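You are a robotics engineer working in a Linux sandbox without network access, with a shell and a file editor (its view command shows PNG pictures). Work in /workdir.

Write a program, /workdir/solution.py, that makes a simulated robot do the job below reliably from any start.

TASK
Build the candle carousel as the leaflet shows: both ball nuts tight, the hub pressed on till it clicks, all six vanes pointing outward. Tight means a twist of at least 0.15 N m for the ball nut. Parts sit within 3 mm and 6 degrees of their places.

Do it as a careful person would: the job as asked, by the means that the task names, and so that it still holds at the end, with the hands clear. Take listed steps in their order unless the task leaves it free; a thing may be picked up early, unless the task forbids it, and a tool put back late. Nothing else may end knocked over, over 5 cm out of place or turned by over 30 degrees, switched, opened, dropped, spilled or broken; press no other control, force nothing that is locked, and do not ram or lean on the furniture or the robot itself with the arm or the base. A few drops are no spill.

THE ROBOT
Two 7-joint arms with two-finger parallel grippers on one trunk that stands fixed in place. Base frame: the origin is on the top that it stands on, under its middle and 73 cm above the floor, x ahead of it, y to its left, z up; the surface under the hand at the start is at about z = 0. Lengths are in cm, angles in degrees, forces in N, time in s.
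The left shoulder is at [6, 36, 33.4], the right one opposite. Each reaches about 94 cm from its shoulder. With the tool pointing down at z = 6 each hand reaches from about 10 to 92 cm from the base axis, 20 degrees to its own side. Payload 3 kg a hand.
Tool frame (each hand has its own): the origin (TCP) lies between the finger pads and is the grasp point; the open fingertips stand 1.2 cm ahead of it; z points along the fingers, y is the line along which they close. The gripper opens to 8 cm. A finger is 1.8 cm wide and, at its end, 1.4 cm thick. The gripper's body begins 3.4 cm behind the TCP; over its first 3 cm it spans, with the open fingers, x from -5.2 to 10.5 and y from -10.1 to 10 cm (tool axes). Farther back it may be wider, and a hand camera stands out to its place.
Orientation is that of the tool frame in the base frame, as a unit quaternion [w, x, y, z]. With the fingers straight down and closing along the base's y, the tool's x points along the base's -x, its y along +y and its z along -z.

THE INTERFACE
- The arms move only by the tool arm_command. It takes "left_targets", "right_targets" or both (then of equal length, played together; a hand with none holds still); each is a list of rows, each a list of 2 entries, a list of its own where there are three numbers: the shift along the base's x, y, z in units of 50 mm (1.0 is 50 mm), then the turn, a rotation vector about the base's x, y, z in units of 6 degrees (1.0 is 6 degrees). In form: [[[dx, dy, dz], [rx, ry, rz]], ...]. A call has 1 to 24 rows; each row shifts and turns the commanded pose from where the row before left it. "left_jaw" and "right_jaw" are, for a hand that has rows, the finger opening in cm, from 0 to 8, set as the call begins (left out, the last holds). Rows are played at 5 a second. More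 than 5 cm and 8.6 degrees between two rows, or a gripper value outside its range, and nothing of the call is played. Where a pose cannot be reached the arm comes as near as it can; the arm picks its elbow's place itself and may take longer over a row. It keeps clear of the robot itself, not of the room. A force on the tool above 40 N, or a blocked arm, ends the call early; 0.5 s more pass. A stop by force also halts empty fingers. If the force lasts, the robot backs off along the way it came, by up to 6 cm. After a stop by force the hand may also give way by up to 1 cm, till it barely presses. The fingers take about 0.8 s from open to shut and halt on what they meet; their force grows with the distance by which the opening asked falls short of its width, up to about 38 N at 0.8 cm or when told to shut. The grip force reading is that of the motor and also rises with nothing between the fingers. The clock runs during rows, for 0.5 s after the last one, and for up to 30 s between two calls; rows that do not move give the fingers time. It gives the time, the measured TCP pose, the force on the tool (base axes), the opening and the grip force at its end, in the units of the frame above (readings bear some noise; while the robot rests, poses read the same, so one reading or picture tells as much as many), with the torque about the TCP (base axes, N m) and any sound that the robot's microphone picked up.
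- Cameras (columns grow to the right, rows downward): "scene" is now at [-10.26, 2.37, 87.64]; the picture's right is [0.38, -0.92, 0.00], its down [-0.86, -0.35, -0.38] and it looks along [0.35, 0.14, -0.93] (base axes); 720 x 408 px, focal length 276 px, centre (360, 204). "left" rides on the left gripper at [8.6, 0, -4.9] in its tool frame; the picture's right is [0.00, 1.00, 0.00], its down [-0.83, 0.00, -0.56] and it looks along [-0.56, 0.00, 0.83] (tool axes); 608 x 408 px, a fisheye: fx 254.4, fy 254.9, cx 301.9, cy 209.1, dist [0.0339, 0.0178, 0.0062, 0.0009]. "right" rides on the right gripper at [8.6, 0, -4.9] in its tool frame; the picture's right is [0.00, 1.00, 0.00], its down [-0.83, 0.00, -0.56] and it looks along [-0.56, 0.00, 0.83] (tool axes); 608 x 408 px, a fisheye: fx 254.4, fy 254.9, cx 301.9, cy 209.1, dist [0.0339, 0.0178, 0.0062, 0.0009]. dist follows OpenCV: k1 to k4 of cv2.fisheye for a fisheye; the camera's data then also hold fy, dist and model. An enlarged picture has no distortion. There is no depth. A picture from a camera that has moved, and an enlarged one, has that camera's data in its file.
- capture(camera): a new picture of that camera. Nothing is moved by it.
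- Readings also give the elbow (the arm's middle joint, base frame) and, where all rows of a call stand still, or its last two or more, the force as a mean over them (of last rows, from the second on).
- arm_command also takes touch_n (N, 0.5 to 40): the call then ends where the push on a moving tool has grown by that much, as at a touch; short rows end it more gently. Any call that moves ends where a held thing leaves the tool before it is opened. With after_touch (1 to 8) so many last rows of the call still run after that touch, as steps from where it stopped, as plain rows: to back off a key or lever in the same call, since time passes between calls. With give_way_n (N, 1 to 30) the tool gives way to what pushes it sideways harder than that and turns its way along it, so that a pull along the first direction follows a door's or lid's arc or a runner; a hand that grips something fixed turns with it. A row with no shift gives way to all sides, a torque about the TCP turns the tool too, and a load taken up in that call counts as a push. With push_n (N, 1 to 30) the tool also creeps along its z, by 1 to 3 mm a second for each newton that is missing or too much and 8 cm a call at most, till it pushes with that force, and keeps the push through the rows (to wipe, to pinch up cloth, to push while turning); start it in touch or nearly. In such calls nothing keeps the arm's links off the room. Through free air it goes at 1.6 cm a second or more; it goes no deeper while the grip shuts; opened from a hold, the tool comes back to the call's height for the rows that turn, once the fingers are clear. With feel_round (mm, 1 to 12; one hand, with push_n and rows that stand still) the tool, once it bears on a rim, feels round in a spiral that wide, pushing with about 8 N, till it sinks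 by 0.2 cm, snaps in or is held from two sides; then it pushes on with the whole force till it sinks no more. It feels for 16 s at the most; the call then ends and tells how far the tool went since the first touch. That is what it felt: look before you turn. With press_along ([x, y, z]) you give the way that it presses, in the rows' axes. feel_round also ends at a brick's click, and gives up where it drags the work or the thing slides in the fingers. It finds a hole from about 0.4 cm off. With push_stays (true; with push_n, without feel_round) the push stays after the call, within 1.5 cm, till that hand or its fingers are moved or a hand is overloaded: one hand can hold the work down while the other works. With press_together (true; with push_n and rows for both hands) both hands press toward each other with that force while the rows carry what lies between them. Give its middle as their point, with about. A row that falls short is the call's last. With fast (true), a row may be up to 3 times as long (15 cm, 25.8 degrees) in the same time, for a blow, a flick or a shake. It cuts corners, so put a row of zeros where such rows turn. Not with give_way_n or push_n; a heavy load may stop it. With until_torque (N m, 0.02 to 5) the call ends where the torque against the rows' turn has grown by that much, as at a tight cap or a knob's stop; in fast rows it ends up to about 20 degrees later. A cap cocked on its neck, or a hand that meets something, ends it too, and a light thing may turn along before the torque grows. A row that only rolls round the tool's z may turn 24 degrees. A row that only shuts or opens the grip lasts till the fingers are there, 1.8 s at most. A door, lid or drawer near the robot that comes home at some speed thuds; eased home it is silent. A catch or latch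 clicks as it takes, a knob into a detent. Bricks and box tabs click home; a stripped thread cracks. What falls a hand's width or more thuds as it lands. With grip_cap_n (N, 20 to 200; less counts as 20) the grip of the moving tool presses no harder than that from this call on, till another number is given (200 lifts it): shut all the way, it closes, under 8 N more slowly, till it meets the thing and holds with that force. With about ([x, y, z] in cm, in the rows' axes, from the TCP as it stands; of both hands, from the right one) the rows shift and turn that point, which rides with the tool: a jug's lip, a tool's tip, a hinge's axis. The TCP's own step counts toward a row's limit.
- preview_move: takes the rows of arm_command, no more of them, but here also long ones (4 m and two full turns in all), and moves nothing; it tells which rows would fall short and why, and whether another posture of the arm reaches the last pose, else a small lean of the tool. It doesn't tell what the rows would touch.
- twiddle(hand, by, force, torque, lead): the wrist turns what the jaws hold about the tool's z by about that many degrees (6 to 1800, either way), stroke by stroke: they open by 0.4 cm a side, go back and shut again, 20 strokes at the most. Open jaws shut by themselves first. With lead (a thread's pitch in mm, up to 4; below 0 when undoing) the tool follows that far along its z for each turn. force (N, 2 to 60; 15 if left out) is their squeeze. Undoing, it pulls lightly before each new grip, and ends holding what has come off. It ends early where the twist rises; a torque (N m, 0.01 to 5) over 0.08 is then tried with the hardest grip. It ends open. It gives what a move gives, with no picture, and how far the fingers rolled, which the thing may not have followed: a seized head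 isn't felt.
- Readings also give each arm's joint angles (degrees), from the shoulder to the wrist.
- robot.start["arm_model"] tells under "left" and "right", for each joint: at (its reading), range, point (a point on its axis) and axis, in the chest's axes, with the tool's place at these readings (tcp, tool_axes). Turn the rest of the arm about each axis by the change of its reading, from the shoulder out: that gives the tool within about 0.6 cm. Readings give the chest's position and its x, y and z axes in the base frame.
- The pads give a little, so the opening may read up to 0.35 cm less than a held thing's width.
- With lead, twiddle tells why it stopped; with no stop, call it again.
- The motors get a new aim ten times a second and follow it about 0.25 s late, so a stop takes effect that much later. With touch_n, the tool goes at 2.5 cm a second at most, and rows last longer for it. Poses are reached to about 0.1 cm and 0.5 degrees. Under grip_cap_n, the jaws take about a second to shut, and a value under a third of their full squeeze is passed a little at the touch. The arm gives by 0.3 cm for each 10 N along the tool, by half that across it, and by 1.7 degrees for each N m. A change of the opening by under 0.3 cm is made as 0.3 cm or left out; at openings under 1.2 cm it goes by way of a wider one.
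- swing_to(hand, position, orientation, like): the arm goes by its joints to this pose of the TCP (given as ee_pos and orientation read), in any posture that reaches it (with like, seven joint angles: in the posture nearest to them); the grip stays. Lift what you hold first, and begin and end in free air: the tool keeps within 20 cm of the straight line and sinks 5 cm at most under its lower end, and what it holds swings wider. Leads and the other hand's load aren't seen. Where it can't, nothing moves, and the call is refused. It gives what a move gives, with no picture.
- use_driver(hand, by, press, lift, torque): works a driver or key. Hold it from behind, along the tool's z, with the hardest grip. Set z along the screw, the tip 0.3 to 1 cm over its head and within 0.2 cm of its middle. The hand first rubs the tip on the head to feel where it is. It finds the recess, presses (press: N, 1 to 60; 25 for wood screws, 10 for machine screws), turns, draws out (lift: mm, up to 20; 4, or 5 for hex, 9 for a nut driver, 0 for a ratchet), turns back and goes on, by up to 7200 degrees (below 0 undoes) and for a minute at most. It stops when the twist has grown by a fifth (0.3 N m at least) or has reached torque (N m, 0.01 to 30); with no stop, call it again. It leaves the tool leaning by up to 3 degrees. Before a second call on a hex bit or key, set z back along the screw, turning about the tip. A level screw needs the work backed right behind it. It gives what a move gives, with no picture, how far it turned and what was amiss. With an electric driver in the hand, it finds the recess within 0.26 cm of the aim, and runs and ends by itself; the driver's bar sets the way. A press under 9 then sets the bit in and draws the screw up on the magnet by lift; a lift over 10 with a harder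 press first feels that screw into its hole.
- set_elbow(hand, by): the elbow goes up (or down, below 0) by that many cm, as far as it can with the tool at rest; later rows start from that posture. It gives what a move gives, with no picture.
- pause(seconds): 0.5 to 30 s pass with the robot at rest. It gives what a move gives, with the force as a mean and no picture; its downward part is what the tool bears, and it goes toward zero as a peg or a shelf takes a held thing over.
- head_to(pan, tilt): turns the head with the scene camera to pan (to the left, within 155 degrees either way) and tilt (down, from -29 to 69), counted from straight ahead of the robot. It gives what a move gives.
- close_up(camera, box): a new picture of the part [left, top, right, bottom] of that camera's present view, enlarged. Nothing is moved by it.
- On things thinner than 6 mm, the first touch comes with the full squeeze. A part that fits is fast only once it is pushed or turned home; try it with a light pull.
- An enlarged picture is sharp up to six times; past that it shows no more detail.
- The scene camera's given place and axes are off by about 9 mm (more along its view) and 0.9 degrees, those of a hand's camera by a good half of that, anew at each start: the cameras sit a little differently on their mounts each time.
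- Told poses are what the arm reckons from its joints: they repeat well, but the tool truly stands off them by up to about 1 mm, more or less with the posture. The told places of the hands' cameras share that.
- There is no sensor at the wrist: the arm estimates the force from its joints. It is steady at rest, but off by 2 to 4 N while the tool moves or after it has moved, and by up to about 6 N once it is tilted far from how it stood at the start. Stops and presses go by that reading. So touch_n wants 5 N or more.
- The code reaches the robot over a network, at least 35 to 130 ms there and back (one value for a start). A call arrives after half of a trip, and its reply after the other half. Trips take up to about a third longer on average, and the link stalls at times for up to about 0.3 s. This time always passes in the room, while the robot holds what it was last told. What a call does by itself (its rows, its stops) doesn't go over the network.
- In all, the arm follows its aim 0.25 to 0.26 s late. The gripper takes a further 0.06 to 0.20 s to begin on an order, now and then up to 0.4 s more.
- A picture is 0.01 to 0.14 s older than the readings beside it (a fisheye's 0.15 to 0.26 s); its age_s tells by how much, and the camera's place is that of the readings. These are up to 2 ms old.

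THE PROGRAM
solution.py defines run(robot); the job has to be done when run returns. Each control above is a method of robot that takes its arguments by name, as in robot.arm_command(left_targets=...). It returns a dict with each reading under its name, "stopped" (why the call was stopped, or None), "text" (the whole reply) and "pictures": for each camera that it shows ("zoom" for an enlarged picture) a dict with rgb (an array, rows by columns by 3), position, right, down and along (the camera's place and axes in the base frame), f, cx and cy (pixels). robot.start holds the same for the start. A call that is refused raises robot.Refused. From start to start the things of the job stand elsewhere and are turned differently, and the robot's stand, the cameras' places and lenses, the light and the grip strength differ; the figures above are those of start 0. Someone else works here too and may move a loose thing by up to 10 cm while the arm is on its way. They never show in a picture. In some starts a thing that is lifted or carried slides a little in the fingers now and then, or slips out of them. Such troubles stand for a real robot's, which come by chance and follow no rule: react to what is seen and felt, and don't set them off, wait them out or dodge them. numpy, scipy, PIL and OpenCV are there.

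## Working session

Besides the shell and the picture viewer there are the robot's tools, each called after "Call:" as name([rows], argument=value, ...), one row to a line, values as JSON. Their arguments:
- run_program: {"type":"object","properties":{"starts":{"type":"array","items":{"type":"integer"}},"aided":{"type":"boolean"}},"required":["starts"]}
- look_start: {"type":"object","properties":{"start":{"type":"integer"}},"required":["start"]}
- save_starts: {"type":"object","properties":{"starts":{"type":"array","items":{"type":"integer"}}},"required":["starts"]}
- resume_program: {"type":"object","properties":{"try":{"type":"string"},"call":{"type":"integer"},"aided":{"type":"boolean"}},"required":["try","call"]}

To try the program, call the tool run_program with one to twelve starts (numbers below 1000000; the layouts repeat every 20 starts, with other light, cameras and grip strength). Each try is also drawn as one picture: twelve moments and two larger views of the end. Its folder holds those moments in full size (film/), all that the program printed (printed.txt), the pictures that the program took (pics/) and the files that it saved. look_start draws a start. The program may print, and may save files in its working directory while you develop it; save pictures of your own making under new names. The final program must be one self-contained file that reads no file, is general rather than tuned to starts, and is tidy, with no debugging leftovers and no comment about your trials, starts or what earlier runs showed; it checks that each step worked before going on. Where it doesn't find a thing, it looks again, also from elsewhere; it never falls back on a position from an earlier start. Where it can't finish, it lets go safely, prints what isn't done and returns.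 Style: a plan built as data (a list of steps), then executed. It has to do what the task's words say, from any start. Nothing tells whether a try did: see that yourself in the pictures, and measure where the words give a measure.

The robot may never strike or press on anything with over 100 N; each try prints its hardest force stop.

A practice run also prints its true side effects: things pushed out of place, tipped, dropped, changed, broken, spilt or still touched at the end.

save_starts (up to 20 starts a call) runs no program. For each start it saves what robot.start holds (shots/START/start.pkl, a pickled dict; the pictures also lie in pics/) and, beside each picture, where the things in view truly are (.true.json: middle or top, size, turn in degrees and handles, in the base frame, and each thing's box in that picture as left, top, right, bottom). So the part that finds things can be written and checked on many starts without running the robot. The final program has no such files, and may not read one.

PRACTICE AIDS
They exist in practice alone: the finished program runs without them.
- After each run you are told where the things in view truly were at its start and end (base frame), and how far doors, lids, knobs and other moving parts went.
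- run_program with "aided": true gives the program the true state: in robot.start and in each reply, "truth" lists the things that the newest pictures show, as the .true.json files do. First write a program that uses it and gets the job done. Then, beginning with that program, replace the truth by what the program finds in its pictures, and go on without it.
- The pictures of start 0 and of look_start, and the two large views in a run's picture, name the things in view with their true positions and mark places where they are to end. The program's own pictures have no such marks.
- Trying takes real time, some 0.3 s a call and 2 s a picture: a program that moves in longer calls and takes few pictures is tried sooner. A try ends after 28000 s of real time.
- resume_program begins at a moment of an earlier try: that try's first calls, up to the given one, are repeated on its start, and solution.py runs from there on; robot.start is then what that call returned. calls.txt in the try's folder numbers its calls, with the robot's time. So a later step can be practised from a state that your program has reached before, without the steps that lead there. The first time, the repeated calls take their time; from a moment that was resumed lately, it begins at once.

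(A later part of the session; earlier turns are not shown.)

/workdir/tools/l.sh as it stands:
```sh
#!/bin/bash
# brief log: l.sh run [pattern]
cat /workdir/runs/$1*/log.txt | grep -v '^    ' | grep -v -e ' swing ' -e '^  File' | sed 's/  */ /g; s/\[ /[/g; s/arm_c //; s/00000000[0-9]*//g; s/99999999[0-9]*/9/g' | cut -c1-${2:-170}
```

Call:
run_program(starts=[60,62,63,66,67,68,69,71,72,73,75,78])

```text
start 60: the program ran to its end; ended at 1448 s after 979 calls; force stops 0; side effects: none; picture: runs/050_start60/film.png
truly, at the start (base frame, cm): carousel foot middle [33.6, 14.2, 7.4], turned -93.0 degrees; tall tealight middle [16.7, 0.8, 1.0], turned -102.0 degrees; tall tealight middle [25.9, -2.5, 1.0], turned -90.0 degrees; tall tealight middle [10.5, -2.3, 1.0], turned -79.0 degrees; tall tealight middle [10.3, -18.3, 1.0], turned -78.0 degrees; turntable with spindle middle [42.5, -3.0, 9.3], turned -90.0 degrees; turned tree middle [39.0, -12.7, 3.5], turned -90.0 degrees; turned pillar middle [33.5, 0.3, 5.3], turned -96.0 degrees; turned tree middle [39.0, -18.3, 3.5], turned -90.0 degrees; turned pillar middle [35.1, -6.2, 5.3], turned -86.0 degrees; cross beam middle [42.3, 43.7, 0.5], turned -83.0 degrees; wooden vane middle [24.5, 49.9, 1.9], turned -90.0 degrees; wooden vane middle [29.7, 49.9, 1.9], turned -90.0 degrees; wooden vane middle [34.9, 49.9, 1.9], turned -90.0 degrees; wooden vane middle [24.5, 35.9, 1.9], turned -90.0 degrees; wooden vane middle [29.7, 35.9, 1.9], turned -90.0 degrees
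truly, at the end (base frame, cm): carousel foot middle [35.5, 13.9, 7.4], turned -107.0 degrees; tall tealight middle [40.2, 7.9, 2.2], turned -88.0 degrees; tall tealight middle [42.7, 16.3, 2.2], turned -92.0 degrees; tall tealight middle [28.2, 11.5, 2.2], turned 25.0 degrees; tall tealight middle [30.7, 19.9, 2.2], turned 41.0 degrees; turntable with spindle middle [35.5, 13.9, 9.5], turned -101.0 degrees; turned tree middle [38.3, 13.4, 5.7], turned -135.0 degrees; turned pillar middle [33.3, 6.4, 7.2], turned -106.0 degrees; turned tree middle [32.6, 14.4, 5.7], turned 114.0 degrees; turned pillar middle [37.7, 21.3, 7.2], turned -131.0 degrees; cross beam middle [35.5, 13.8, 13.0], turned 73.0 degrees; wooden vane middle [37.4, 8.3, 19.0], turned -71.0 degrees; wooden vane middle [41.3, 12.8, 19.0], turned -11.0 degrees; wooden vane middle [31.6, 9.4, 19.0], turned -131.0 degrees; wooden vane middle [29.7, 15.0, 19.0], turned 169.0 degrees; wooden vane middle [39.3, 18.3, 19.0], turned 49.0 degrees
the right arm can't get there; trying again
the right arm can't get there; trying again
the right arm can't get there; trying again
the carousel is built

start 62: the program ran to its end; ended at 1414 s after 894 calls; force stops 0; side effects: none; picture: runs/050_start62/film.png
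truly, at the start (base frame, cm): carousel foot middle [28.0, 7.2, 7.4], turned -88.0 degrees; tall tealight middle [24.2, -9.2, 1.0], turned -64.0 degrees; tall tealight middle [24.5, -16.8, 1.0], turned -68.0 degrees; tall tealight middle [10.7, -18.7, 1.0], turned -78.0 degrees; tall tealight middle [17.7, -22.9, 1.0], turned -121.0 degrees; turntable with spindle middle [42.5, -13.0, 9.3], turned -90.0 degrees; turned tree middle [39.0, -22.7, 3.5], turned -90.0 degrees; turned pillar middle [44.6, -4.8, 5.3], turned -117.0 degrees; turned tree middle [39.0, -28.3, 3.5], turned -90.0 degrees; turned pillar middle [32.2, -12.6, 5.3], turned -125.0 degrees; cross beam middle [46.6, 22.9, 1.3], turned -78.0 degrees; wooden vane middle [24.5, 39.9, 1.9], turned -90.0 degrees; wooden vane middle [29.7, 39.9, 1.9], turned -90.0 degrees; wooden vane middle [34.9, 39.9, 1.9], turned -90.0 degrees; wooden vane middle [24.5, 25.9, 1.9], turned -90.0 degrees; wooden vane middle [29.7, 25.9, 1.9], turned -90.0 degrees
truly, at the end (base frame, cm): carousel foot middle [30.6, 6.7, 7.4], turned -109.0 degrees; tall tealight middle [23.3, 4.6, 2.2], turned -97.0 degrees; tall tealight middle [35.2, 0.6, 2.2], turned -72.0 degrees; tall tealight middle [26.2, 12.9, 2.2], turned 143.0 degrees; tall tealight middle [38.0, 8.9, 2.2], turned -154.0 degrees; turntable with spindle middle [30.7, 6.7, 9.5], turned 75.0 degrees; turned tree middle [33.5, 6.0, 5.7], turned -16.0 degrees; turned pillar middle [28.1, -0.7, 7.2], turned -106.0 degrees; turned tree middle [27.9, 7.5, 5.7], turned -180.0 degrees; turned pillar middle [33.1, 14.1, 7.2], turned -159.0 degrees; cross beam middle [30.7, 6.7, 13.0], turned -109.0 degrees; wooden vane middle [32.0, 1.0, 19.0], turned -77.0 degrees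; wooden vane middle [29.3, 12.5, 19.0], turned 103.0 degrees; wooden vane middle [36.3, 5.0, 19.0], turned -17.0 degrees; wooden vane middle [35.0, 10.8, 19.0], turned 43.0 degrees; wooden vane middle [25.0, 8.4, 19.0], turned 163.0 degrees
the left arm strays from its way; trying again
the carousel is built

start 63: the program ran to its end; ended at 1267 s after 786 calls; force stops 0; side effects: none; picture: runs/050_start63/film.png
truly, at the start (base frame, cm): carousel foot middle [31.6, 5.5, 7.4], turned -97.0 degrees; tall tealight middle [21.9, -10.1, 1.0], turned -84.0 degrees; tall tealight middle [15.1, -13.7, 1.0], turned -111.0 degrees; tall tealight middle [17.4, -22.4, 1.0], turned -119.0 degrees; tall tealight middle [22.1, -30.4, 1.0], turned -79.0 degrees; turntable with spindle middle [42.5, -13.0, 9.3], turned -90.0 degrees; turned tree middle [39.0, -22.7, 3.5], turned -90.0 degrees; turned pillar middle [33.6, -10.8, 5.3], turned -100.0 degrees; turned tree middle [39.0, -28.3, 3.5], turned -90.0 degrees; turned pillar middle [28.9, -15.9, 5.3], turned -77.0 degrees; cross beam middle [42.0, 30.3, 0.5], turned -82.0 degrees; wooden vane middle [24.5, 39.9, 1.9], turned -90.0 degrees; wooden vane middle [29.7, 39.9, 1.9], turned -90.0 degrees; wooden vane middle [34.9, 39.9, 1.9], turned -90.0 degrees; wooden vane middle [24.5, 25.9, 1.9], turned -90.0 degrees; wooden vane middle [29.7, 25.9, 1.9], turned -90.0 degrees
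truly, at the end (base frame, cm): carousel foot middle [31.0, 6.2, 7.4], turned -103.0 degrees; tall tealight middle [38.1, 9.1, 2.2], turned -112.0 degrees; tall tealight middle [24.0, 3.3, 2.2], turned -64.0 degrees; tall tealight middle [36.1, 0.5, 2.2], turned -132.0 degrees; tall tealight middle [25.9, 12.0, 2.2], turned 43.0 degrees; turntable with spindle middle [31.0, 6.2, 9.5], turned 79.0 degrees; turned tree middle [33.9, 5.7, 5.7], turned -57.0 degrees; turned pillar middle [29.2, -1.4, 7.2], turned -113.0 degrees; turned tree middle [28.2, 6.8, 5.7], turned 94.0 degrees; turned pillar middle [32.8, 13.8, 7.3], turned -13.0 degrees; cross beam middle [31.0, 6.2, 13.0], turned 77.0 degrees; wooden vane middle [24.5, 39.9, 1.9], turned -90.0 degrees; wooden vane middle [29.7, 39.9, 1.9], turned -90.0 degrees; wooden vane middle [34.9, 39.9, 1.9], turned -90.0 degrees; wooden vane middle [24.5, 25.9, 1.9], turned -90.0 degrees; wooden vane middle [29.7, 25.9, 1.9], turned -90.0 degrees
the fingers lost the ball nut; trying again
the ball nut met something over its seat; trying again
the ball nut met something over its seat; trying again
the ball nut met something over its seat; trying again
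the ball nut sits askew in the fingers; trying again
the ball nut met something over its seat; trying again
the ball nut met something over its seat; trying again
stopped: the ball nut did not get to its place
not done: screw a ball nut tight (2 to go)
not done: press the hub on the spindle (1 to go)
not done: plug a vane into the hub (6 to go)

start 66: the program ran to its end; ended at 1652 s after 1114 calls; force stops 0; side effects: none; picture: runs/050_start66/film.png
truly, at the start (base frame, cm): carousel foot middle [34.2, 16.8, 7.4], turned -105.0 degrees; tall tealight middle [14.9, 9.8, 1.0], turned -80.0 degrees; tall tealight middle [16.4, -4.7, 1.0], turned -90.0 degrees; tall tealight middle [17.1, -16.3, 1.0], turned -65.0 degrees; tall tealight middle [18.0, -23.2, 1.0], turned -104.0 degrees; turntable with spindle middle [42.5, -3.0, 9.3], turned -90.0 degrees; turned tree middle [39.0, -12.7, 3.5], turned -90.0 degrees; turned pillar middle [30.7, -2.1, 5.3], turned -84.0 degrees; turned tree middle [39.0, -18.3, 3.5], turned -90.0 degrees; turned pillar middle [28.6, -9.5, 5.3], turned -116.0 degrees; cross beam middle [42.1, 41.6, 0.5], turned -88.0 degrees; wooden vane middle [24.5, 49.9, 1.9], turned -90.0 degrees; wooden vane middle [29.7, 49.9, 1.9], turned -90.0 degrees; wooden vane middle [34.9, 49.9, 1.9], turned -90.0 degrees; wooden vane middle [24.5, 35.9, 1.9], turned -90.0 degrees; wooden vane middle [29.7, 35.9, 1.9], turned -90.0 degrees
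truly, at the end (base frame, cm): carousel foot middle [34.2, 17.0, 7.4], turned -106.0 degrees; tall tealight middle [29.5, 22.9, 2.2], turned 9.0 degrees; tall tealight middle [27.1, 14.5, 2.2], turned -122.0 degrees; tall tealight middle [41.5, 19.4, 2.2], turned 23.0 degrees; tall tealight middle [39.0, 11.0, 2.2], turned -90.0 degrees; turntable with spindle middle [34.2, 16.9, 9.5], turned 74.0 degrees; turned tree middle [31.4, 17.7, 5.7], turned 59.0 degrees; turned pillar middle [32.1, 9.4, 7.2], turned -100.0 degrees; turned tree middle [37.0, 16.2, 5.7], turned -178.0 degrees; turned pillar middle [36.5, 24.5, 7.2], turned -166.0 degrees; cross beam middle [34.2, 16.9, 13.0], turned 74.0 degrees; wooden vane middle [39.9, 15.3, 19.0], turned -16.0 degrees; wooden vane middle [38.5, 21.0, 19.0], turned 44.0 degrees; wooden vane middle [35.6, 11.2, 19.0], turned -76.0 degrees; wooden vane middle [32.8, 22.7, 19.0], turned 104.0 degrees; wooden vane middle [30.0, 12.8, 19.0], turned -136.0 degrees
the right arm can't get there; trying again
the right arm can't get there; trying again
the right arm can't get there; trying again
the right arm can't get there; trying again
the right arm can't get there; trying again
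the right arm can't get there; trying again
the beam sits askew in the fingers; trying again
the beam sits askew in the fingers; trying again
the hand met something on its way to the ball nut; trying again
the carousel is built

start 67: the program ran to its end; ended at 1401 s after 929 calls; force stops 0; side effects: none; picture: runs/050_start67/film.png
truly, at the start (base frame, cm): carousel foot middle [29.6, 14.1, 7.4], turned -93.0 degrees; tall tealight middle [10.8, 7.9, 1.0], turned -58.0 degrees; tall tealight middle [20.2, -5.3, 1.0], turned -83.0 degrees; tall tealight middle [13.1, -6.0, 1.0], turned -89.0 degrees; tall tealight middle [15.7, -23.8, 1.0], turned -75.0 degrees; turntable with spindle middle [42.5, -3.0, 9.3], turned -90.0 degrees; turned tree middle [39.0, -12.7, 3.5], turned -90.0 degrees; turned pillar middle [31.5, -0.3, 5.3], turned -80.0 degrees; turned tree middle [39.0, -18.3, 3.5], turned -90.0 degrees; turned pillar middle [28.5, -6.9, 5.3], turned -80.0 degrees; cross beam middle [43.6, 43.9, 0.5], turned -93.0 degrees; wooden vane middle [24.5, 49.9, 1.9], turned -90.0 degrees; wooden vane middle [29.7, 49.9, 1.9], turned -90.0 degrees; wooden vane middle [34.9, 49.9, 1.9], turned -90.0 degrees; wooden vane middle [24.5, 35.9, 1.9], turned -90.0 degrees; wooden vane middle [29.7, 35.9, 1.9], turned -90.0 degrees
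truly, at the end (base frame, cm): carousel foot middle [32.2, 13.7, 7.4], turned -116.0 degrees; tall tealight middle [28.5, 20.4, 2.2], turned -174.0 degrees; tall tealight middle [39.7, 15.0, 2.2], turned -95.0 degrees; tall tealight middle [24.7, 12.4, 2.2], turned -100.0 degrees; tall tealight middle [35.9, 7.0, 2.2], turned -131.0 degrees; turntable with spindle middle [32.2, 13.7, 9.5], turned -115.0 degrees; turned tree middle [29.6, 15.0, 5.7], turned -176.0 degrees; turned pillar middle [28.8, 6.7, 7.2], turned -115.0 degrees; turned tree middle [34.8, 12.5, 5.7], turned -54.0 degrees; turned pillar middle [35.6, 20.8, 7.2], turned -42.0 degrees; cross beam middle [32.2, 13.7, 13.0], turned 64.0 degrees; wooden vane middle [37.6, 11.2, 19.0], turned -25.0 degrees; wooden vane middle [37.1, 17.1, 19.0], turned 35.0 degrees; wooden vane middle [32.7, 7.8, 19.0], turned -85.0 degrees; wooden vane middle [31.8, 19.6, 19.0], turned 95.0 degrees; wooden vane middle [27.4, 10.4, 19.0], turned -145.0 degrees
the ball nut sits askew in the fingers; trying again
the carousel is built

start 68: the program ran to its end; ended at 636 s after 397 calls; force stops 0; side effects: none; picture: runs/050_start68/film.png
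truly, at the start (base frame, cm): carousel foot middle [34.4, 18.1, 7.4], turned -86.0 degrees; tall tealight middle [17.6, 1.7, 1.0], turned -72.0 degrees; tall tealight middle [19.7, -8.6, 1.0], turned -84.0 degrees; tall tealight middle [13.3, -4.6, 1.0], turned -71.0 degrees; tall tealight middle [14.3, -16.1, 1.0], turned -56.0 degrees; turntable with spindle middle [42.5, -3.0, 9.3], turned -90.0 degrees; turned tree middle [39.0, -12.7, 3.5], turned -90.0 degrees; turned pillar middle [29.7, -0.4, 5.3], turned -63.0 degrees; turned tree middle [39.0, -18.3, 3.5], turned -90.0 degrees; turned pillar middle [29.6, -9.1, 5.3], turned -59.0 degrees; cross beam middle [43.0, 40.5, 0.5], turned -96.0 degrees; wooden vane middle [24.5, 49.9, 1.9], turned -90.0 degrees; wooden vane middle [29.7, 49.9, 1.9], turned -90.0 degrees; wooden vane middle [34.9, 49.9, 1.9], turned -90.0 degrees; wooden vane middle [24.5, 35.9, 1.9], turned -90.0 degrees; wooden vane middle [29.7, 35.9, 1.9], turned -90.0 degrees
truly, at the end (base frame, cm): carousel foot middle [34.7, 17.9, 7.4], turned -86.0 degrees; tall tealight middle [40.6, 22.7, 2.2], turned -27.0 degrees; tall tealight middle [41.3, 14.0, 2.2], turned -68.0 degrees; tall tealight middle [28.9, 13.2, 2.2], turned -67.0 degrees; tall tealight middle [28.2, 21.9, 2.2], turned 98.0 degrees; turntable with spindle middle [34.8, 17.9, 9.5], turned -89.0 degrees; turned tree middle [37.7, 17.9, 5.7], turned -91.0 degrees; turned pillar middle [29.7, -0.4, 5.3], turned -63.0 degrees; turned tree middle [30.5, 17.8, 6.0], turned 63.0 degrees; turned pillar middle [29.6, -9.1, 5.3], turned -59.0 degrees; cross beam middle [43.0, 40.5, 0.5], turned -96.0 degrees; wooden vane middle [24.5, 49.9, 1.9], turned -90.0 degrees;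 wooden vane middle [29.7, 49.9, 1.9], turned -90.0 degrees; wooden vane middle [34.9, 49.9, 1.9], turned -90.0 degrees; wooden vane middle [24.5, 35.9, 1.9], turned -90.0 degrees; wooden vane middle [29.7, 35.9, 1.9], turned -90.0 degrees
the tree does not sit in the fingers as it should; trying again
the tree does not sit in the fingers as it should; trying again
the tree does not sit in the fingers as it should; trying again
the tree has not stayed in its seat; trying again
no hand can take a tree to its place; trying again
stopped: no hand can take a tree to its place
not done: stand a tree in the turntable (1 to go)
not done: slide a pillar over a rod (2 to go)
not done: lay the beam over the spindle and the rods (1 to go)
not done: screw a ball nut tight (2 to go)
not done: press the hub on the spindle (1 to go)
not done: plug a vane into the hub (6 to go)

start 69: the program ran to its end; ended at 1455 s after 930 calls; force stops 0; side effects: none; picture: runs/050_start69/film.png
truly, at the start (base frame, cm): carousel foot middle [33.0, 6.5, 7.4], turned -107.0 degrees; tall tealight middle [15.4, -8.5, 1.0], turned -78.0 degrees; tall tealight middle [25.6, -15.6, 1.0], turned -57.0 degrees; tall tealight middle [13.4, -22.9, 1.0], turned -110.0 degrees; tall tealight middle [26.0, -28.9, 1.0], turned -78.0 degrees; turntable with spindle middle [42.5, -13.0, 9.3], turned -90.0 degrees; turned tree middle [39.0, -22.7, 3.5], turned -90.0 degrees; turned pillar middle [31.6, -12.1, 5.3], turned -118.0 degrees; turned tree middle [39.0, -28.3, 3.5], turned -90.0 degrees; turned pillar middle [31.8, -17.0, 5.3], turned -93.0 degrees; cross beam middle [44.4, 37.1, 1.3], turned -79.0 degrees; wooden vane middle [24.5, 39.9, 1.9], turned -90.0 degrees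; wooden vane middle [29.7, 39.9, 1.9], turned -90.0 degrees; wooden vane middle [34.9, 39.9, 1.9], turned -90.0 degrees; wooden vane middle [24.5, 25.9, 1.9], turned -90.0 degrees; wooden vane middle [29.7, 25.9, 1.9], turned -90.0 degrees
truly, at the end (base frame, cm): carousel foot middle [32.7, 6.8, 7.4], turned -108.0 degrees; tall tealight middle [40.0, 9.0, 2.2], turned -52.0 degrees; tall tealight middle [28.2, 12.9, 2.2], turned 15.0 degrees; tall tealight middle [25.4, 4.6, 2.2], turned -83.0 degrees; tall tealight middle [37.3, 0.6, 2.2], turned 9.0 degrees; turntable with spindle middle [32.7, 6.8, 9.5], turned -105.0 degrees; turned tree middle [35.5, 5.9, 5.7], turned -135.0 degrees; turned pillar middle [30.3, -0.6, 7.2], turned -106.0 degrees; turned tree middle [29.9, 7.5, 5.7], turned 60.0 degrees; turned pillar middle [35.2, 14.2, 7.2], turned -108.0 degrees; cross beam middle [32.7, 6.8, 13.0], turned 72.0 degrees; wooden vane middle [38.3, 5.0, 19.0], turned -17.0 degrees; wooden vane middle [34.0, 1.0, 19.0], turned -77.0 degrees; wooden vane middle [37.0, 10.8, 19.0], turned 43.0 degrees; wooden vane middle [28.4, 2.7, 19.0], turned -137.0 degrees; wooden vane middle [31.4, 12.5, 19.0], turned 103.0 degrees
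the beam sits askew in the fingers; trying again
the carousel is built

start 71: the program ran to its end; ended at 1760 s after 971 calls; force stops 0; side effects: none; picture: runs/050_start71/film.png
truly, at the start (base frame, cm): carousel foot middle [36.4, 16.1, 7.4], turned -88.0 degrees; tall tealight middle [13.8, 3.7, 1.0], turned -67.0 degrees; tall tealight middle [16.3, -6.8, 1.0], turned -91.0 degrees; tall tealight middle [25.3, -12.6, 1.0], turned -68.0 degrees; tall tealight middle [10.8, -17.2, 1.0], turned -110.0 degrees; turntable with spindle middle [42.5, -3.0, 9.3], turned -90.0 degrees; turned tree middle [39.0, -12.7, 3.5], turned -90.0 degrees; turned pillar middle [21.5, 6.9, 5.3], turned -84.0 degrees; turned tree middle [39.0, -18.3, 3.5], turned -90.0 degrees; turned pillar middle [31.5, -9.7, 5.3], turned -76.0 degrees; cross beam middle [41.8, 48.1, 0.5], turned -76.0 degrees; wooden vane middle [24.5, 49.9, 1.9], turned -90.0 degrees; wooden vane middle [29.7, 49.9, 1.9], turned -90.0 degrees; wooden vane middle [34.9, 49.9, 1.9], turned -90.0 degrees; wooden vane middle [24.5, 35.9, 1.9], turned -90.0 degrees; wooden vane middle [29.7, 35.9, 1.9], turned -90.0 degrees
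truly, at the end (base frame, cm): carousel foot middle [36.4, 16.1, 7.4], turned -89.0 degrees; tall tealight middle [30.3, 11.6, 2.2], turned -51.0 degrees; tall tealight middle [42.5, 20.6, 2.2], turned -78.0 degrees; tall tealight middle [42.7, 11.9, 2.2], turned -52.0 degrees; tall tealight middle [30.0, 20.3, 2.2], turned 41.0 degrees; turntable with spindle middle [36.4, 16.1, 9.5], turned -116.0 degrees; turned tree middle [33.8, 17.4, 5.7], turned -162.0 degrees; turned pillar middle [36.2, 24.0, 7.2], turned -52.0 degrees; turned tree middle [39.0, 14.8, 5.7], turned -12.0 degrees; turned pillar middle [36.5, 8.3, 7.2], turned -31.0 degrees; cross beam middle [36.4, 16.2, 13.0], turned 91.0 degrees; wooden vane middle [31.5, 12.9, 19.0], turned -147.0 degrees; wooden vane middle [41.3, 19.4, 19.0], turned 33.0 degrees; wooden vane middle [36.8, 10.2, 19.0], turned -86.0 degrees; wooden vane middle [36.1, 22.0, 18.9], turned 93.0 degrees; wooden vane middle [41.7, 13.5, 19.0], turned -26.0 degrees
the tealight is not where it was; trying again
the carousel is built

start 72: the program ran to its end; ended at 1480 s after 922 calls; force stops 0; side effects: none; picture: runs/050_start72/film.png
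truly, at the start (base frame, cm): carousel foot middle [33.0, 16.7, 7.4], turned -79.0 degrees; tall tealight middle [14.5, 1.1, 1.0], turned -87.0 degrees; tall tealight middle [12.1, -6.0, 1.0], turned -77.0 degrees; tall tealight middle [20.6, -4.2, 1.0], turned -81.0 degrees; tall tealight middle [11.5, -22.0, 1.0], turned -69.0 degrees; turntable with spindle middle [42.5, -3.0, 9.3], turned -90.0 degrees; turned tree middle [39.0, -12.7, 3.5], turned -90.0 degrees; turned pillar middle [29.1, -1.2, 5.3], turned -77.0 degrees; turned tree middle [39.0, -18.3, 3.5], turned -90.0 degrees; turned pillar middle [34.7, -5.6, 5.3], turned -78.0 degrees; cross beam middle [46.3, 42.2, 1.7], turned -85.0 degrees; wooden vane middle [24.5, 49.9, 1.9], turned -90.0 degrees; wooden vane middle [29.7, 49.9, 1.9], turned -90.0 degrees; wooden vane middle [34.9, 49.9, 1.9], turned -90.0 degrees; wooden vane middle [24.5, 35.9, 1.9], turned -90.0 degrees; wooden vane middle [29.7, 35.9, 1.9], turned -90.0 degrees
truly, at the end (base frame, cm): carousel foot middle [35.6, 16.5, 7.4], turned -101.0 degrees; tall tealight middle [42.6, 19.7, 2.2], turned -67.0 degrees; tall tealight middle [30.3, 22.0, 2.2], turned -117.0 degrees; tall tealight middle [40.9, 11.1, 2.2], turned -91.0 degrees; tall tealight middle [28.7, 13.4, 2.2], turned 25.0 degrees; turntable with spindle middle [35.6, 16.5, 9.5], turned -101.0 degrees; turned tree middle [32.8, 17.1, 5.7], turned 154.0 degrees; turned pillar middle [34.2, 8.9, 7.2], turned -103.0 degrees; turned tree middle [38.4, 16.0, 5.7], turned 49.0 degrees; turned pillar middle [37.2, 24.2, 7.2], turned -117.0 degrees; cross beam middle [35.6, 16.6, 13.0], turned 79.0 degrees; wooden vane middle [37.5, 10.9, 19.0], turned -72.0 degrees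; wooden vane middle [41.4, 15.3, 19.0], turned -12.0 degrees; wooden vane middle [31.7, 12.2, 19.0], turned -132.0 degrees; wooden vane middle [29.9, 17.7, 19.0], turned 168.0 degrees; wooden vane middle [39.6, 20.9, 19.0], turned 48.0 degrees
the carousel is built

start 73: the program ran to its end; ended at 1430 s after 905 calls; force stops 0; side effects: none; picture: runs/050_start73/film.png
truly, at the start (base frame, cm): carousel foot middle [36.7, 7.6, 7.4], turned -94.0 degrees; tall tealight middle [23.8, -11.5, 1.0], turned -111.0 degrees; tall tealight middle [34.2, -16.7, 1.0], turned -101.0 degrees; tall tealight middle [17.7, -23.9, 1.0], turned -89.0 degrees; tall tealight middle [37.5, -36.4, 1.0], turned -72.0 degrees; turntable with spindle middle [42.5, -13.0, 9.3], turned -90.0 degrees; turned tree middle [39.0, -22.7, 3.5], turned -90.0 degrees; turned pillar middle [18.7, -5.7, 5.3], turned -90.0 degrees; turned tree middle [39.0, -28.3, 3.5], turned -90.0 degrees; turned pillar middle [29.3, -11.1, 5.3], turned -91.0 degrees; cross beam middle [42.4, 39.2, 0.5], turned -98.0 degrees; wooden vane middle [24.5, 39.9, 1.9], turned -90.0 degrees; wooden vane middle [29.7, 39.9, 1.9], turned -90.0 degrees; wooden vane middle [34.9, 39.9, 1.9], turned -90.0 degrees; wooden vane middle [24.5, 25.9, 1.9], turned -90.0 degrees; wooden vane middle [29.7, 25.9, 1.9], turned -90.0 degrees
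truly, at the end (base frame, cm): carousel foot middle [36.7, 7.5, 7.4], turned -94.0 degrees; tall tealight middle [30.8, 12.4, 2.2], turned -85.0 degrees; tall tealight middle [42.7, 2.7, 2.2], turned -89.0 degrees; tall tealight middle [30.2, 3.6, 2.2], turned -138.0 degrees; tall tealight middle [43.3, 11.4, 2.2], turned -105.0 degrees; turntable with spindle middle [36.7, 7.5, 9.5], turned 88.0 degrees; turned tree middle [39.6, 7.5, 5.7], turned -121.0 degrees; turned pillar middle [37.3, 15.4, 7.2], turned -94.0 degrees; turned tree middle [33.9, 7.7, 5.7], turned 58.0 degrees; turned pillar middle [36.2, -0.2, 7.2], turned -65.0 degrees; cross beam middle [36.7, 7.6, 13.0], turned 86.0 degrees; wooden vane middle [42.6, 7.2, 19.0], turned -3.0 degrees; wooden vane middle [39.4, 2.3, 19.0], turned -63.0 degrees; wooden vane middle [40.0, 12.5, 19.0], turned 57.0 degrees; wooden vane middle [33.5, 2.6, 19.0], turned -123.0 degrees; wooden vane middle [34.1, 12.8, 19.0], turned 117.0 degrees
the carousel is built

start 75: the program ran to its end; ended at 1361 s after 856 calls; force stops 0; side effects: none; picture: runs/050_start75/film.png
truly, at the start (base frame, cm): carousel foot middle [31.1, 5.3, 7.4], turned -102.0 degrees; tall tealight middle [15.2, -9.1, 1.0], turned -82.0 degrees; tall tealight middle [25.7, -18.2, 1.0], turned -97.0 degrees; tall tealight middle [19.0, -24.8, 1.0], turned -64.0 degrees; tall tealight middle [30.9, -36.7, 1.0], turned -122.0 degrees; turntable with spindle middle [42.5, -13.0, 9.3], turned -90.0 degrees; turned tree middle [39.0, -22.7, 3.5], turned -90.0 degrees; turned pillar middle [34.4, -10.9, 5.3], turned -82.0 degrees; turned tree middle [39.0, -28.3, 3.5], turned -90.0 degrees; turned pillar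 middle [28.5, -11.6, 5.3], turned -85.0 degrees; cross beam middle [43.0, 33.7, 0.5], turned -92.0 degrees; wooden vane middle [24.5, 39.9, 1.9], turned -90.0 degrees; wooden vane middle [29.7, 39.9, 1.9], turned -90.0 degrees; wooden vane middle [34.9, 39.9, 1.9], turned -90.0 degrees; wooden vane middle [24.5, 25.9, 1.9], turned -90.0 degrees; wooden vane middle [29.7, 25.9, 1.9], turned -90.0 degrees
truly, at the end (base frame, cm): carousel foot middle [31.2, 5.3, 7.4], turned -102.0 degrees; tall tealight middle [26.1, 10.9, 2.2], turned -139.0 degrees; tall tealight middle [38.2, 8.3, 2.2], turned -136.0 degrees; tall tealight middle [36.5, -0.3, 2.2], turned -60.0 degrees; tall tealight middle [24.2, 2.3, 2.2], turned -59.0 degrees; turntable with spindle middle [31.2, 5.3, 9.5], turned -102.0 degrees; turned tree middle [34.0, 4.7, 5.7], turned -117.0 degrees; turned pillar middle [29.6, -2.4, 7.2], turned -43.0 degrees; turned tree middle [28.4, 5.9, 5.7], turned 63.0 degrees; turned pillar middle [32.8, 12.9, 7.2], turned -99.0 degrees; cross beam middle [31.2, 5.3, 13.0], turned 78.0 degrees; wooden vane middle [37.0, 4.1, 19.0], turned -12.0 degrees; wooden vane middle [35.2, 9.6, 19.0], turned 48.0 degrees; wooden vane middle [33.0, -0.3, 19.0], turned -72.0 degrees; wooden vane middle [27.3, 0.9, 19.0], turned -132.0 degrees; wooden vane middle [29.4, 10.9, 19.0], turned 108.0 degrees
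the carousel is built

start 78: the program ran to its end; ended at 243 s after 144 calls; force stops 0; side effects: none; picture: runs/050_start78/film.png
truly, at the start (base frame, cm): carousel foot middle [33.3, 13.9, 7.4], turned -90.0 degrees; tall tealight middle [17.8, 3.2, 1.0], turned -52.0 degrees; tall tealight middle [20.9, -6.1, 1.0], turned -65.0 degrees; tall tealight middle [24.5, -13.8, 1.0], turned -113.0 degrees; tall tealight middle [16.3, -20.8, 1.0], turned -118.0 degrees; turntable with spindle middle [42.5, -3.0, 9.3], turned -90.0 degrees; turned tree middle [39.0, -12.7, 3.5], turned -90.0 degrees; turned pillar middle [30.2, -1.7, 5.3], turned -80.0 degrees; turned tree middle [39.0, -18.3, 3.5], turned -90.0 degrees; turned pillar middle [29.4, -6.2, 5.3], turned -92.0 degrees; cross beam middle [42.5, 44.8, 0.5], turned -75.0 degrees; wooden vane middle [24.5, 49.9, 1.9], turned -90.0 degrees; wooden vane middle [29.7, 49.9, 1.9], turned -90.0 degrees; wooden vane middle [34.9, 49.9, 1.9], turned -90.0 degrees; wooden vane middle [24.5, 35.9, 1.9], turned -90.0 degrees; wooden vane middle [29.7, 35.9, 1.9], turned -90.0 degrees
truly, at the end (base frame, cm): carousel foot middle [33.3, 13.9, 7.4], turned -90.0 degrees; tall tealight middle [27.0, 9.7, 2.2], turned -37.0 degrees; tall tealight middle [39.5, 18.2, 2.2], turned -66.0 degrees; tall tealight middle [39.4, 9.5, 2.2], turned -82.0 degrees; tall tealight middle [16.3, -20.8, 1.0], turned -118.0 degrees; turntable with spindle middle [42.5, -3.0, 9.3], turned -90.0 degrees; turned tree middle [39.0, -12.7, 3.5], turned -90.0 degrees; turned pillar middle [30.2, -1.7, 5.3], turned -80.0 degrees; turned tree middle [39.0, -18.3, 3.5], turned -90.0 degrees; turned pillar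 middle [29.4, -6.2, 5.3], turned -92.0 degrees; cross beam middle [42.5, 44.8, 0.5], turned -75.0 degrees; wooden vane middle [24.5, 49.9, 1.9], turned -90.0 degrees; wooden vane middle [29.7, 49.9, 1.9], turned -90.0 degrees; wooden vane middle [34.9, 49.9, 1.9], turned -90.0 degrees; wooden vane middle [24.5, 35.9, 1.9], turned -90.0 degrees; wooden vane middle [29.7, 35.9, 1.9], turned -90.0 degrees
there is no clear way for the arm; trying again
no hand can take a tealight to its place; trying again
no hand can take a tealight to its place; trying again
no hand can take a tealight to its place; trying again
stopped: the tealight did not get to its place
not done: set a tealight in its recess (1 to go)
not done: stand the turntable's pin in the foot (1 to go)
not done: stand a tree in the turntable (2 to go)
not done: slide a pillar over a rod (2 to go)
not done: lay the beam over the spindle and the rods (1 to go)
not done: screw a ball nut tight (2 to go)
not done: press the hub on the spindle (1 to go)
not done: plug a vane into the hub (6 to go)
```

```bash
cd /workdir; grep -h TURNS runs/050*/log.txt | tr '\n' ' '; echo; grep -h -o "heard[^]]*" runs/050*/log.txt | sort | uniq -c; tools/l.sh 050_start78 200 | sed -n '/^STATE 3/,$p' | head -50
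```

```text
TURNS right 6.15 TURNS left 6.4 TURNS right 6.15 TURNS left 6.27 TURNS right 6.29 TURNS right 6.36 TURNS left 6.16 TURNS right 6.15 TURNS left 6.38 TURNS right 6.24 TURNS left 6.4 TURNS right 6.04 TURNS left 6.29 TURNS right 6.12 TURNS left 6.19 TURNS right 6.32 TURNS left 6.45 TURNS right 6.07 TURNS left 6.45 
      9 heard: snap'
STATE 3 call 135 real 362
WAY tealight [16.33 -20.81 -0.01] right tilt 0 yaws -135 0 cost 2.24 1.28 0.06 [41. 9. 27. 165. 150. -8. 53.] [69. 31. 0. 119. 0. 30. 69.] cpu 25.69
SAID there is no clear way for the arm; trying again
TROUBLE there is no clear way for the arm
STATE r1 call 135 real 414
 #137 r 2 {'right_jaw': 8.0} t 204.9 [38.96 -38.98 54. ] F [-1.6 -0.1 0.1] g 8.0 
WAY none 0.01
SAID no hand can take a tealight to its place; trying again
WAY none 0.01
SAID no hand can take a tealight to its place; trying again
WAY none 0.01
SAID no hand can take a tealight to its place; trying again
SAID stopped: the tealight did not get to its place
 #138 l 2 {'left_jaw': 5.439} t 236.1 [26.98 9.69 6.76] F [-0.2 2.5 1.6] g 5.44 
 #140 l 2 t 237.1 [26.94 9.71 10.78] F [-1. -1.1 0.4] g 5.44 
SAID not done: set a tealight in its recess (1 to go)
SAID not done: stand the turntable's pin in the foot (1 to go)
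SAID not done: stand a tree in the turntable (2 to go)
SAID not done: slide a pillar over a rod (2 to go)
SAID not done: lay the beam over the spindle and the rods (1 to go)
SAID not done: screw a ball nut tight (2 to go)
SAID not done: press the hub on the spindle (1 to go)
SAID not done: plug a vane into the hub (6 to go)
END cpu 209.96
```

```bash
cd /workdir && tools/l.sh 050_start63 170 | sed -n '/^STATE 10/,/^STATE r2/p' | head -120
```

```text
STATE 10 call 411 real 1361
WAY ball nut [29.04 -22.92 -0.06] right tilt 0.0 yaws -150 84 cost 1.81 1.03 0.0 [-14. 25. 58. 158. 111. -22. 79.] [54. -7. 0. 152. -0. 35. -30.] cpu 0.87
 #415 r 2 {'right_jaw': 3.8} t 681.8 [39.02 -38.98 54. ] F [-0.2 0.5 -0.7] g 3.81 
 fit ball nut [83] m 0.92 [28.93 -22.93 -0.13] d [-0.11 -0.01 -0.07] [0. 0. 0.] lean 0.02
 #421 r 1 t 688.3 [28.92 -22.91 5.17] F [-0.4 0.1 1. ] g 3.81 
 #422 r 9 {'touch_n': 8} t 690.7 [28.93 -22.89 1.78] F [-1. -0.2 -0.3] g 3.81 
 fit ball nut [84, 83] m 0.86 [28.99 -22.91 -0.07] d [0.06 0.01 0.06] [-0. 0. -0.] lean 0.05
 #424 r 3 t 692.0 [28.94 -22.9 1.65] F [-0.8 1.4 -0.6] g 3.81 
 #425 r 2 {'right_jaw': 0.0} t 693.2 [28.94 -22.9 1.64] F [-0.8 1.4 -0.4] g 2.45 
 #426 r 5 t 694.8 [28.96 -22.93 5.12] F [-0.5 1.4 -0.5] g 2.45 
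 fit ball nut [85] m 0.64 [28.95 -22.91 3.42] d [-0.05 0. 0.01] [-0. -0.1 0. ] lean 0.4
 fit ball nut [85] m 0.62 [29.01 -22.86 3.45] d [0.02 0.05 0.04] [2. -2.7 -0. ] lean 3.21
 REFUSED swing_to it found no way there; nothing moved [22. 1. 27. 150. 57. 18. 23.] [-10.3, 23.0, 54.0, 157.0, 114.9, -20.5, 75.0]
 fit ball nut [86] m 0.8 [30.77 -2.3 16.55] d [-0.01 -0.01 -0. ] [0.1 -0. -0. ] lean 0.18
 fit ball nut [86] m 0.71 [30.8 -2.04 16.51] d [0.02 0.24 -0.04] [15.4 -1.8 -0. ] lean 15.47
 fit ? [86] m 0.81 [31.7 5.52 -0.01] d [0.07 0.06 -0.01] [-0. 0. -0.1] lean 0.04
 fit foot [86] m 0.83 [31.69 5.49 -0.05] d [-0.02 -0.03 -0.04] [0. 0. -0.3] lean 0.05
 #434 r 1 {'touch_n': 10} t 705.9 [30.79 -2.26 17.8 ] F [0.1 0.7 1.7] g 2.45 
 #435 r 4 {'touch_n': 10} t 707.3 [30.79 -2.24 16.87] F [-0.2 0.3 1.1] g 2.45 
 fit ball nut [87] m 0.6 [30.8 -2.27 15.18] d [-0.01 -0.01 0.01] [0.1 0. 0. ] lean 0.27
 fit ball nut [87] m 0.6 [30.8 -2.27 15.19] d [-0.01 -0.01 0.01] [-1.5 0. -0. ] lean 1.51
 fit foot [87, 86] m 0.77 [31.66 5.52 -0.07] d [-0.03 0.03 -0.03] [0. 0. 0.] lean 0.07
 #437 r 3 t 709.0 [30.68 -2.26 16.57] F [0. 0.8 0.9] g 2.45 
 #438 r 3 t 710.2 [30.79 -2.15 16.55] F [0. 0.9 0.4] g 2.45 
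 #439 r 3 t 711.4 [30.72 -2.22 16.55] F [0.7 1. 0.5] g 2.45 
 #440 r 3 t 712.6 [30.7 -2.23 16.55] F [0.8 1. 0.6] g 2.45 
 #441 r 3 t 713.8 [30.71 -2.21 16.54] F [0.7 0.8 1. ] g 2.45 
 #442 r 8 {'touch_n': 7} t 716.3 [30.72 -2.23 15.72] F [0.7 0.8 1.4] g 2.45 in row 8 (right hand): the force on the tool changed by as much as was a 
 #443 r 7 {'touch_n': 5} t 717.6 [30.72 -2.23 15.71] F [0.3 0.7 2.5] g 2.45 in row 4 (right hand): the force on the tool changed by as much as was a 
 #444 r 2 {'right_jaw': 3.8} t 718.8 [30.72 -2.23 15.71] F [0.3 0.6 1.8] g 3.84 
 #445 r 3 t 720.0 [30.77 -2.25 16.2 ] F [0. 1.1 -0.7] g 3.84 
 #446 r 3 t 721.1 [30.77 -2.25 16.19] F [0.2 1.1 -0.4] g 3.84 
 #447 l 2 {'left_jaw': 2.25} t 723.3 [39.01 38.99 53.99] F [1.3 0.1 -0.9] g 2.21 
 fit ? [88] m 0.71 [31.41 5.34 -0.09] d [-0.25 -0.18 -0.02] [-0. 0.1 0.4] lean 0.1
 fit foot [88] m 0.8 [31.43 5.4 -0.09] d [0.01 0.06 -0. ] [0.1 0. -0.3] lean 0.11
 #453 l 1 t 731.5 [32.51 13.3 19.55] F [-0.4 2.9 0.5] g 2.21 
 #454 l 11 {'touch_n': 8} t 734.2 [32.53 13.33 15.23] F [-1.1 2.4 0.4] g 2.21 
 fit foot [89, 88] m 0.76 [31.46 5.44 -0.11] d [0.03 0.04 -0.02] [-0.1 0.2 -0.1] lean 0.2
 #456 l 3 t 735.9 [32.61 13.3 15.02] F [0.1 2. 0.8] g 2.21 
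 #457 l 3 t 737.1 [32.61 13.31 15.02] F [0.1 2. 0.8] g 2.21 
 #458 l 3 t 738.2 [32.62 13.3 15.02] F [0.4 2.7 -0.6] g 2.21 
 #459 l 2 {'left_jaw': 1.15} t 739.6 [32.62 13.3 15.02] F [0.5 2.8 -0.5] g 1.12 
 #460 r 2 {'right_jaw': 0.0} t 740.8 [30.76 -2.26 16.19] F [-0.4 1. -0.4] g 2.41 
 #461 r 1 t 741.6 [30.76 -2.26 16.19] F [-0.7 0.6 -0.2] g 2.41 
 #462 r 7 t 743.5 [30.76 -2.24 16.15] F [-0.6 0.3 0. ] g 2.41 
 #463 r 2 {'right_jaw': 3.2} t 744.7 [30.73 -2.24 16.15] F [-0.8 0.8 0.1] g 3.2 
 #464 r 13 t 747.9 [30.75 -2.19 16.17] F [-1.2 1.1 -0.6] g 3.2 
 #465 r 2 t 748.8 [30.78 -2.3 16.13] F [-1.4 1.3 -0.4] g 3.2 
 #466 r 2 {'right_jaw': 0.0} t 750.0 [30.77 -2.3 16.12] F [-1.8 1. -0.6] g 2.48 
 #467 r 1 t 750.8 [30.77 -2.3 16.12] F [-1.7 1. -0.7] g 2.48 
 #468 r 13 t 754.0 [30.79 -2.34 16.03] F [-3.2 -0.1 0.2] g 2.48 
 #469 r 2 {'right_jaw': 3.2} t 755.1 [30.79 -2.34 16.03] F [-2.3 0.4 0.2] g 3.2 
 #470 r 13 t 758.3 [30.79 -2.34 16.02] F [-0.9 0.9 0.6] g 3.2 
 #471 r 2 t 759.3 [30.77 -2.18 16.16] F [-1.5 0.6 0.4] g 3.2 
 #472 r 2 {'right_jaw': 0.0} t 760.6 [30.78 -2.19 16.16] F [-1.5 0.7 0.5] g 2.38 
 #473 r 1 t 761.4 [30.78 -2.19 16.16] F [-2. 0.2 2.9] g 2.38 
 #474 r 13 t 764.6 [30.79 -2.21 16.08] F [0.7 1.5 0.3] g 2.38 
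 #475 r 2 {'right_jaw': 3.2} t 765.8 [30.79 -2.21 16.07] F [-0.3 0.9 0.2] g 3.2 
 #476 r 13 t 769.0 [30.77 -2.18 16.06] F [0.1 1.6 0.3] g 3.2 
 #477 r 2 t 769.9 [30.74 -2.28 16.07] F [-0.2 2.1 0.2] g 3.2 
 #478 r 2 {'right_jaw': 0.0} t 771.1 [30.75 -2.28 16.07] F [-0.2 1.6 0.1] g 2.45 
 #479 r 1 t 771.9 [30.75 -2.28 16.06] F [-0.9 0.8 3. ] g 2.45 
 #480 r 13 t 775.0 [30.73 -2.27 15.96] F [-1.1 0.1 1. ] g 2.41 
 #481 r 2 {'right_jaw': 3.2} t 776.2 [30.73 -2.27 15.96] F [-0.6 -0.2 0.1] g 3.23 
 #482 r 13 t 779.4 [30.71 -2.23 15.94] F [-0.3 1.1 1.3] g 3.23 
 #483 r 2 t 780.4 [30.84 -2.33 15.93] F [-0.7 1.5 1. ] g 3.23 
 #484 r 2 {'right_jaw': 0.0} t 781.7 [30.82 -2.32 15.92] F [-1.3 1.6 0.8] g 2.48 
 #485 r 1 t 782.5 [30.82 -2.32 15.92] F [-1.3 0.5 3. ] g 2.48 
 #486 r 13 t 785.7 [30.84 -2.33 15.83] F [-0.3 0.9 0.8] g 2.48 
 #487 r 2 {'right_jaw': 3.2} t 786.9 [30.84 -2.33 15.83] F [0.3 0.9 0.6] g 3.2 
 #488 r 13 t 790.0 [30.82 -2.29 15.81] F [0.2 -0.5 -0.2] g 3.2 
 #489 r 2 t 791.0 [30.7 -2.32 15.9 ] F [0.4 -0.1 -0.9] g 3.2 
 #490 r 2 {'right_jaw': 0.0} t 792.1 [30.7 -2.33 15.9 ] F [0.5 -0.9 -0.6] g 2.38 
 #491 r 1 t 792.9 [30.7 -2.33 15.9 ] F [-0.2 -1.2 1.8] g 2.38 
 #492 r 13 t 796.1 [30.69 -2.31 15.83] F [-0.6 0.1 1.6] g 2.38 
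 #493 r 2 {'right_jaw': 3.2} t 797.3 [30.69 -2.31 15.83] F [-0.7 -0.3 1.6] g 3.2 
 #494 r 13 t 800.4 [30.76 -2.28 15.78] F [-0.6 0.2 -0.2] g 3.2 
 #495 r 2 t 801.4 [30.76 -2.3 15.88] F [-0.2 0. -0.5] g 3.2 
 #496 r 2 {'right_jaw': 0.0} t 802.6 [30.76 -2.3 15.88] F [-0.5 0.5 -0.4] g 2.48 
 #497 l 2 {'left_jaw': 0.0} t 803.8 [32.62 13.3 15.02] F [0.6 2.5 -0.3] g 0.54 
 #498 r 24 {'until_torque': 0.22} t 812.7 [30.69 -2.31 15.82] F [-0.6 0.4 0.2] g 2.45 T 0.07
 #499 r 1 {'until_torque': 0.22} t 813.5 [30.7 -2.3 15.82] F [-0.9 -0.1 -0.1] g 2.45 T 0.09
 #500 r 2 {'right_jaw': 3.2} t 815.4 [30.7 -2.23 15.86] F [-0.6 0.5 0.5] g 3.26 
 #501 r 13 t 818.5 [30.74 -2.23 15.84] F [-0.3 0.6 0.7] g 3.26 
 #502 r 2 t 819.5 [30.73 -2.35 15.74] F [-0.2 0.9 0.6] g 3.26 
 #503 r 2 {'right_jaw': 0.0} t 820.7 [30.72 -2.35 15.74] F [-1. 1.1 0.9] g 2.48 
 #504 r 24 {'until_torque': 0.22} t 826.2 [30.77 -2.35 15.7 ] F [-0.7 -1.3 0.5] g 2.45 T 0.23
 #505 r 1 {'until_torque': 0.22} t 827.7 [30.76 -2.32 15.71] F [-0.1 -2.6 0.6] g 2.45 T 0.16
 #506 r 2 {'right_jaw': 3.2} t 829.6 [30.68 -2.3 15.73] F [0.1 0.3 0. ] g 3.16 
 #507 r 13 t 832.8 [30.76 -2.26 15.73] F [0.3 0.3 0.1] g 3.16 
 #508 r 2 t 833.8 [30.77 -2.27 15.72] F [0.1 0.2 0.2] g 3.16 
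 #509 r 2 {'right_jaw': 0.0} t 835.0 [30.78 -2.28 15.72] F [0.4 0. 0.1] g 2.38 
 #510 r 24 {'until_torque': 0.22} t 838.1 [30.67 -2.78 15.64] F [1.8 -1.6 1.4] g 2.31 in row 11 (right hand): the torque grew by the amount asked; the command T 0.12
 #511 r 2 {'right_jaw': 3.2} t 839.3 [30.63 -2.68 15.64] F [0.6 0.9 0.8] g 3.23 
 #512 r 2 {'right_jaw': 0.0} t 840.5 [30.64 -2.73 15.64] F [0.4 -2.2 1.5] g 2.38 
 #513 r 16 {'until_torque': 0.22} t 841.5 [30.61 -3.12 15.65] F [1. -6. 1.5] g 1.84 in row 3 (right hand): the torque grew by the amount asked; the commande T 0.20
 #514 r 2 {'right_jaw': 3.2} t 842.6 [30.6 -2.92 15.64] F [0.5 0.6 -0.1] g 3.23 
 #515 r 2 {'right_jaw': 0.0} t 844.1 [30.62 -3.15 15.6 ] F [0.6 -1. 0. ] g 0.0 in row 2 (right hand): the held thing left the tool; the commanded pose 
TURNS right 6.29
SAID the fingers lost the ball nut; trying again
TROUBLE the fingers lost the ball nut
STATE r1 call 515 real 1855
 #517 r 2 {'right_jaw': 3.8} t 847.1 [30.62 -3.15 15.59] F [-0.2 0.6 0. ] g 3.81 
 #518 l 2 {'left_jaw': 2.14} t 848.2 [32.86 13.93 14.99] F [0.7 1.6 -0.7] g 2.14 
 #519 l 6 t 850.0 [32.85 13.92 19.51] F [-0.5 2.4 -0.2] g 2.14 
 #521 r 3 t 851.2 [30.56 -3.13 19.74] F [-0.7 0.5 -0.1] g 3.81 
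 fit ball nut [90] m 0.17 [30.6 -2.66 13.39] d [0.01 -0.35 -0. ] [0.1 0. -0. ] lean 0.22
 fit ball nut [90] m 0.15 [30.41 -2.34 14.62] d [-0.19 -0.02 0.32] [-0.4 -1. 0. ] lean 0.89
 #524 r 2 t 852.5 [30.56 -3.19 21.97] F [0.4 0.8 -0.5] g 3.81 
 fit ? [91, 92] m 0.8 [31.03 6.22 -0.06] d [-0.43 0.78 0.05] [0. -0. -6.3] lean 0.16
 found []
 fit ? [91, 92, 93] m 0.81 [31.02 6.22 -0. ] d [-0. -0. 0.06] [0. -0. 0.] lean 0.14
 found []
 fit ? [91, 92, 94] m 0.8 [31.04 6.21 -0.02] d [0.02 -0. -0.02] [0. 0. -0.] lean 0.15
 found []
 fit ? [91, 92, 95] m 0.78 [31.01 6.22 -0.02] d [-0.03 0.01 0. ] [0. -0. 0.1] lean 0.14
 found []
 fit ? [96, 91, 92] m 0.82 [31.02 6.21 -0. ] d [0.01 -0.01 0.02] [0. -0. -0.] lean 0.15
 found []
 fit ? [96, 91, 92] m 0.81 [31.02 6.21 0.01] d [-0. 0. 0.01] [0. -0. 0.] lean 0.18
```

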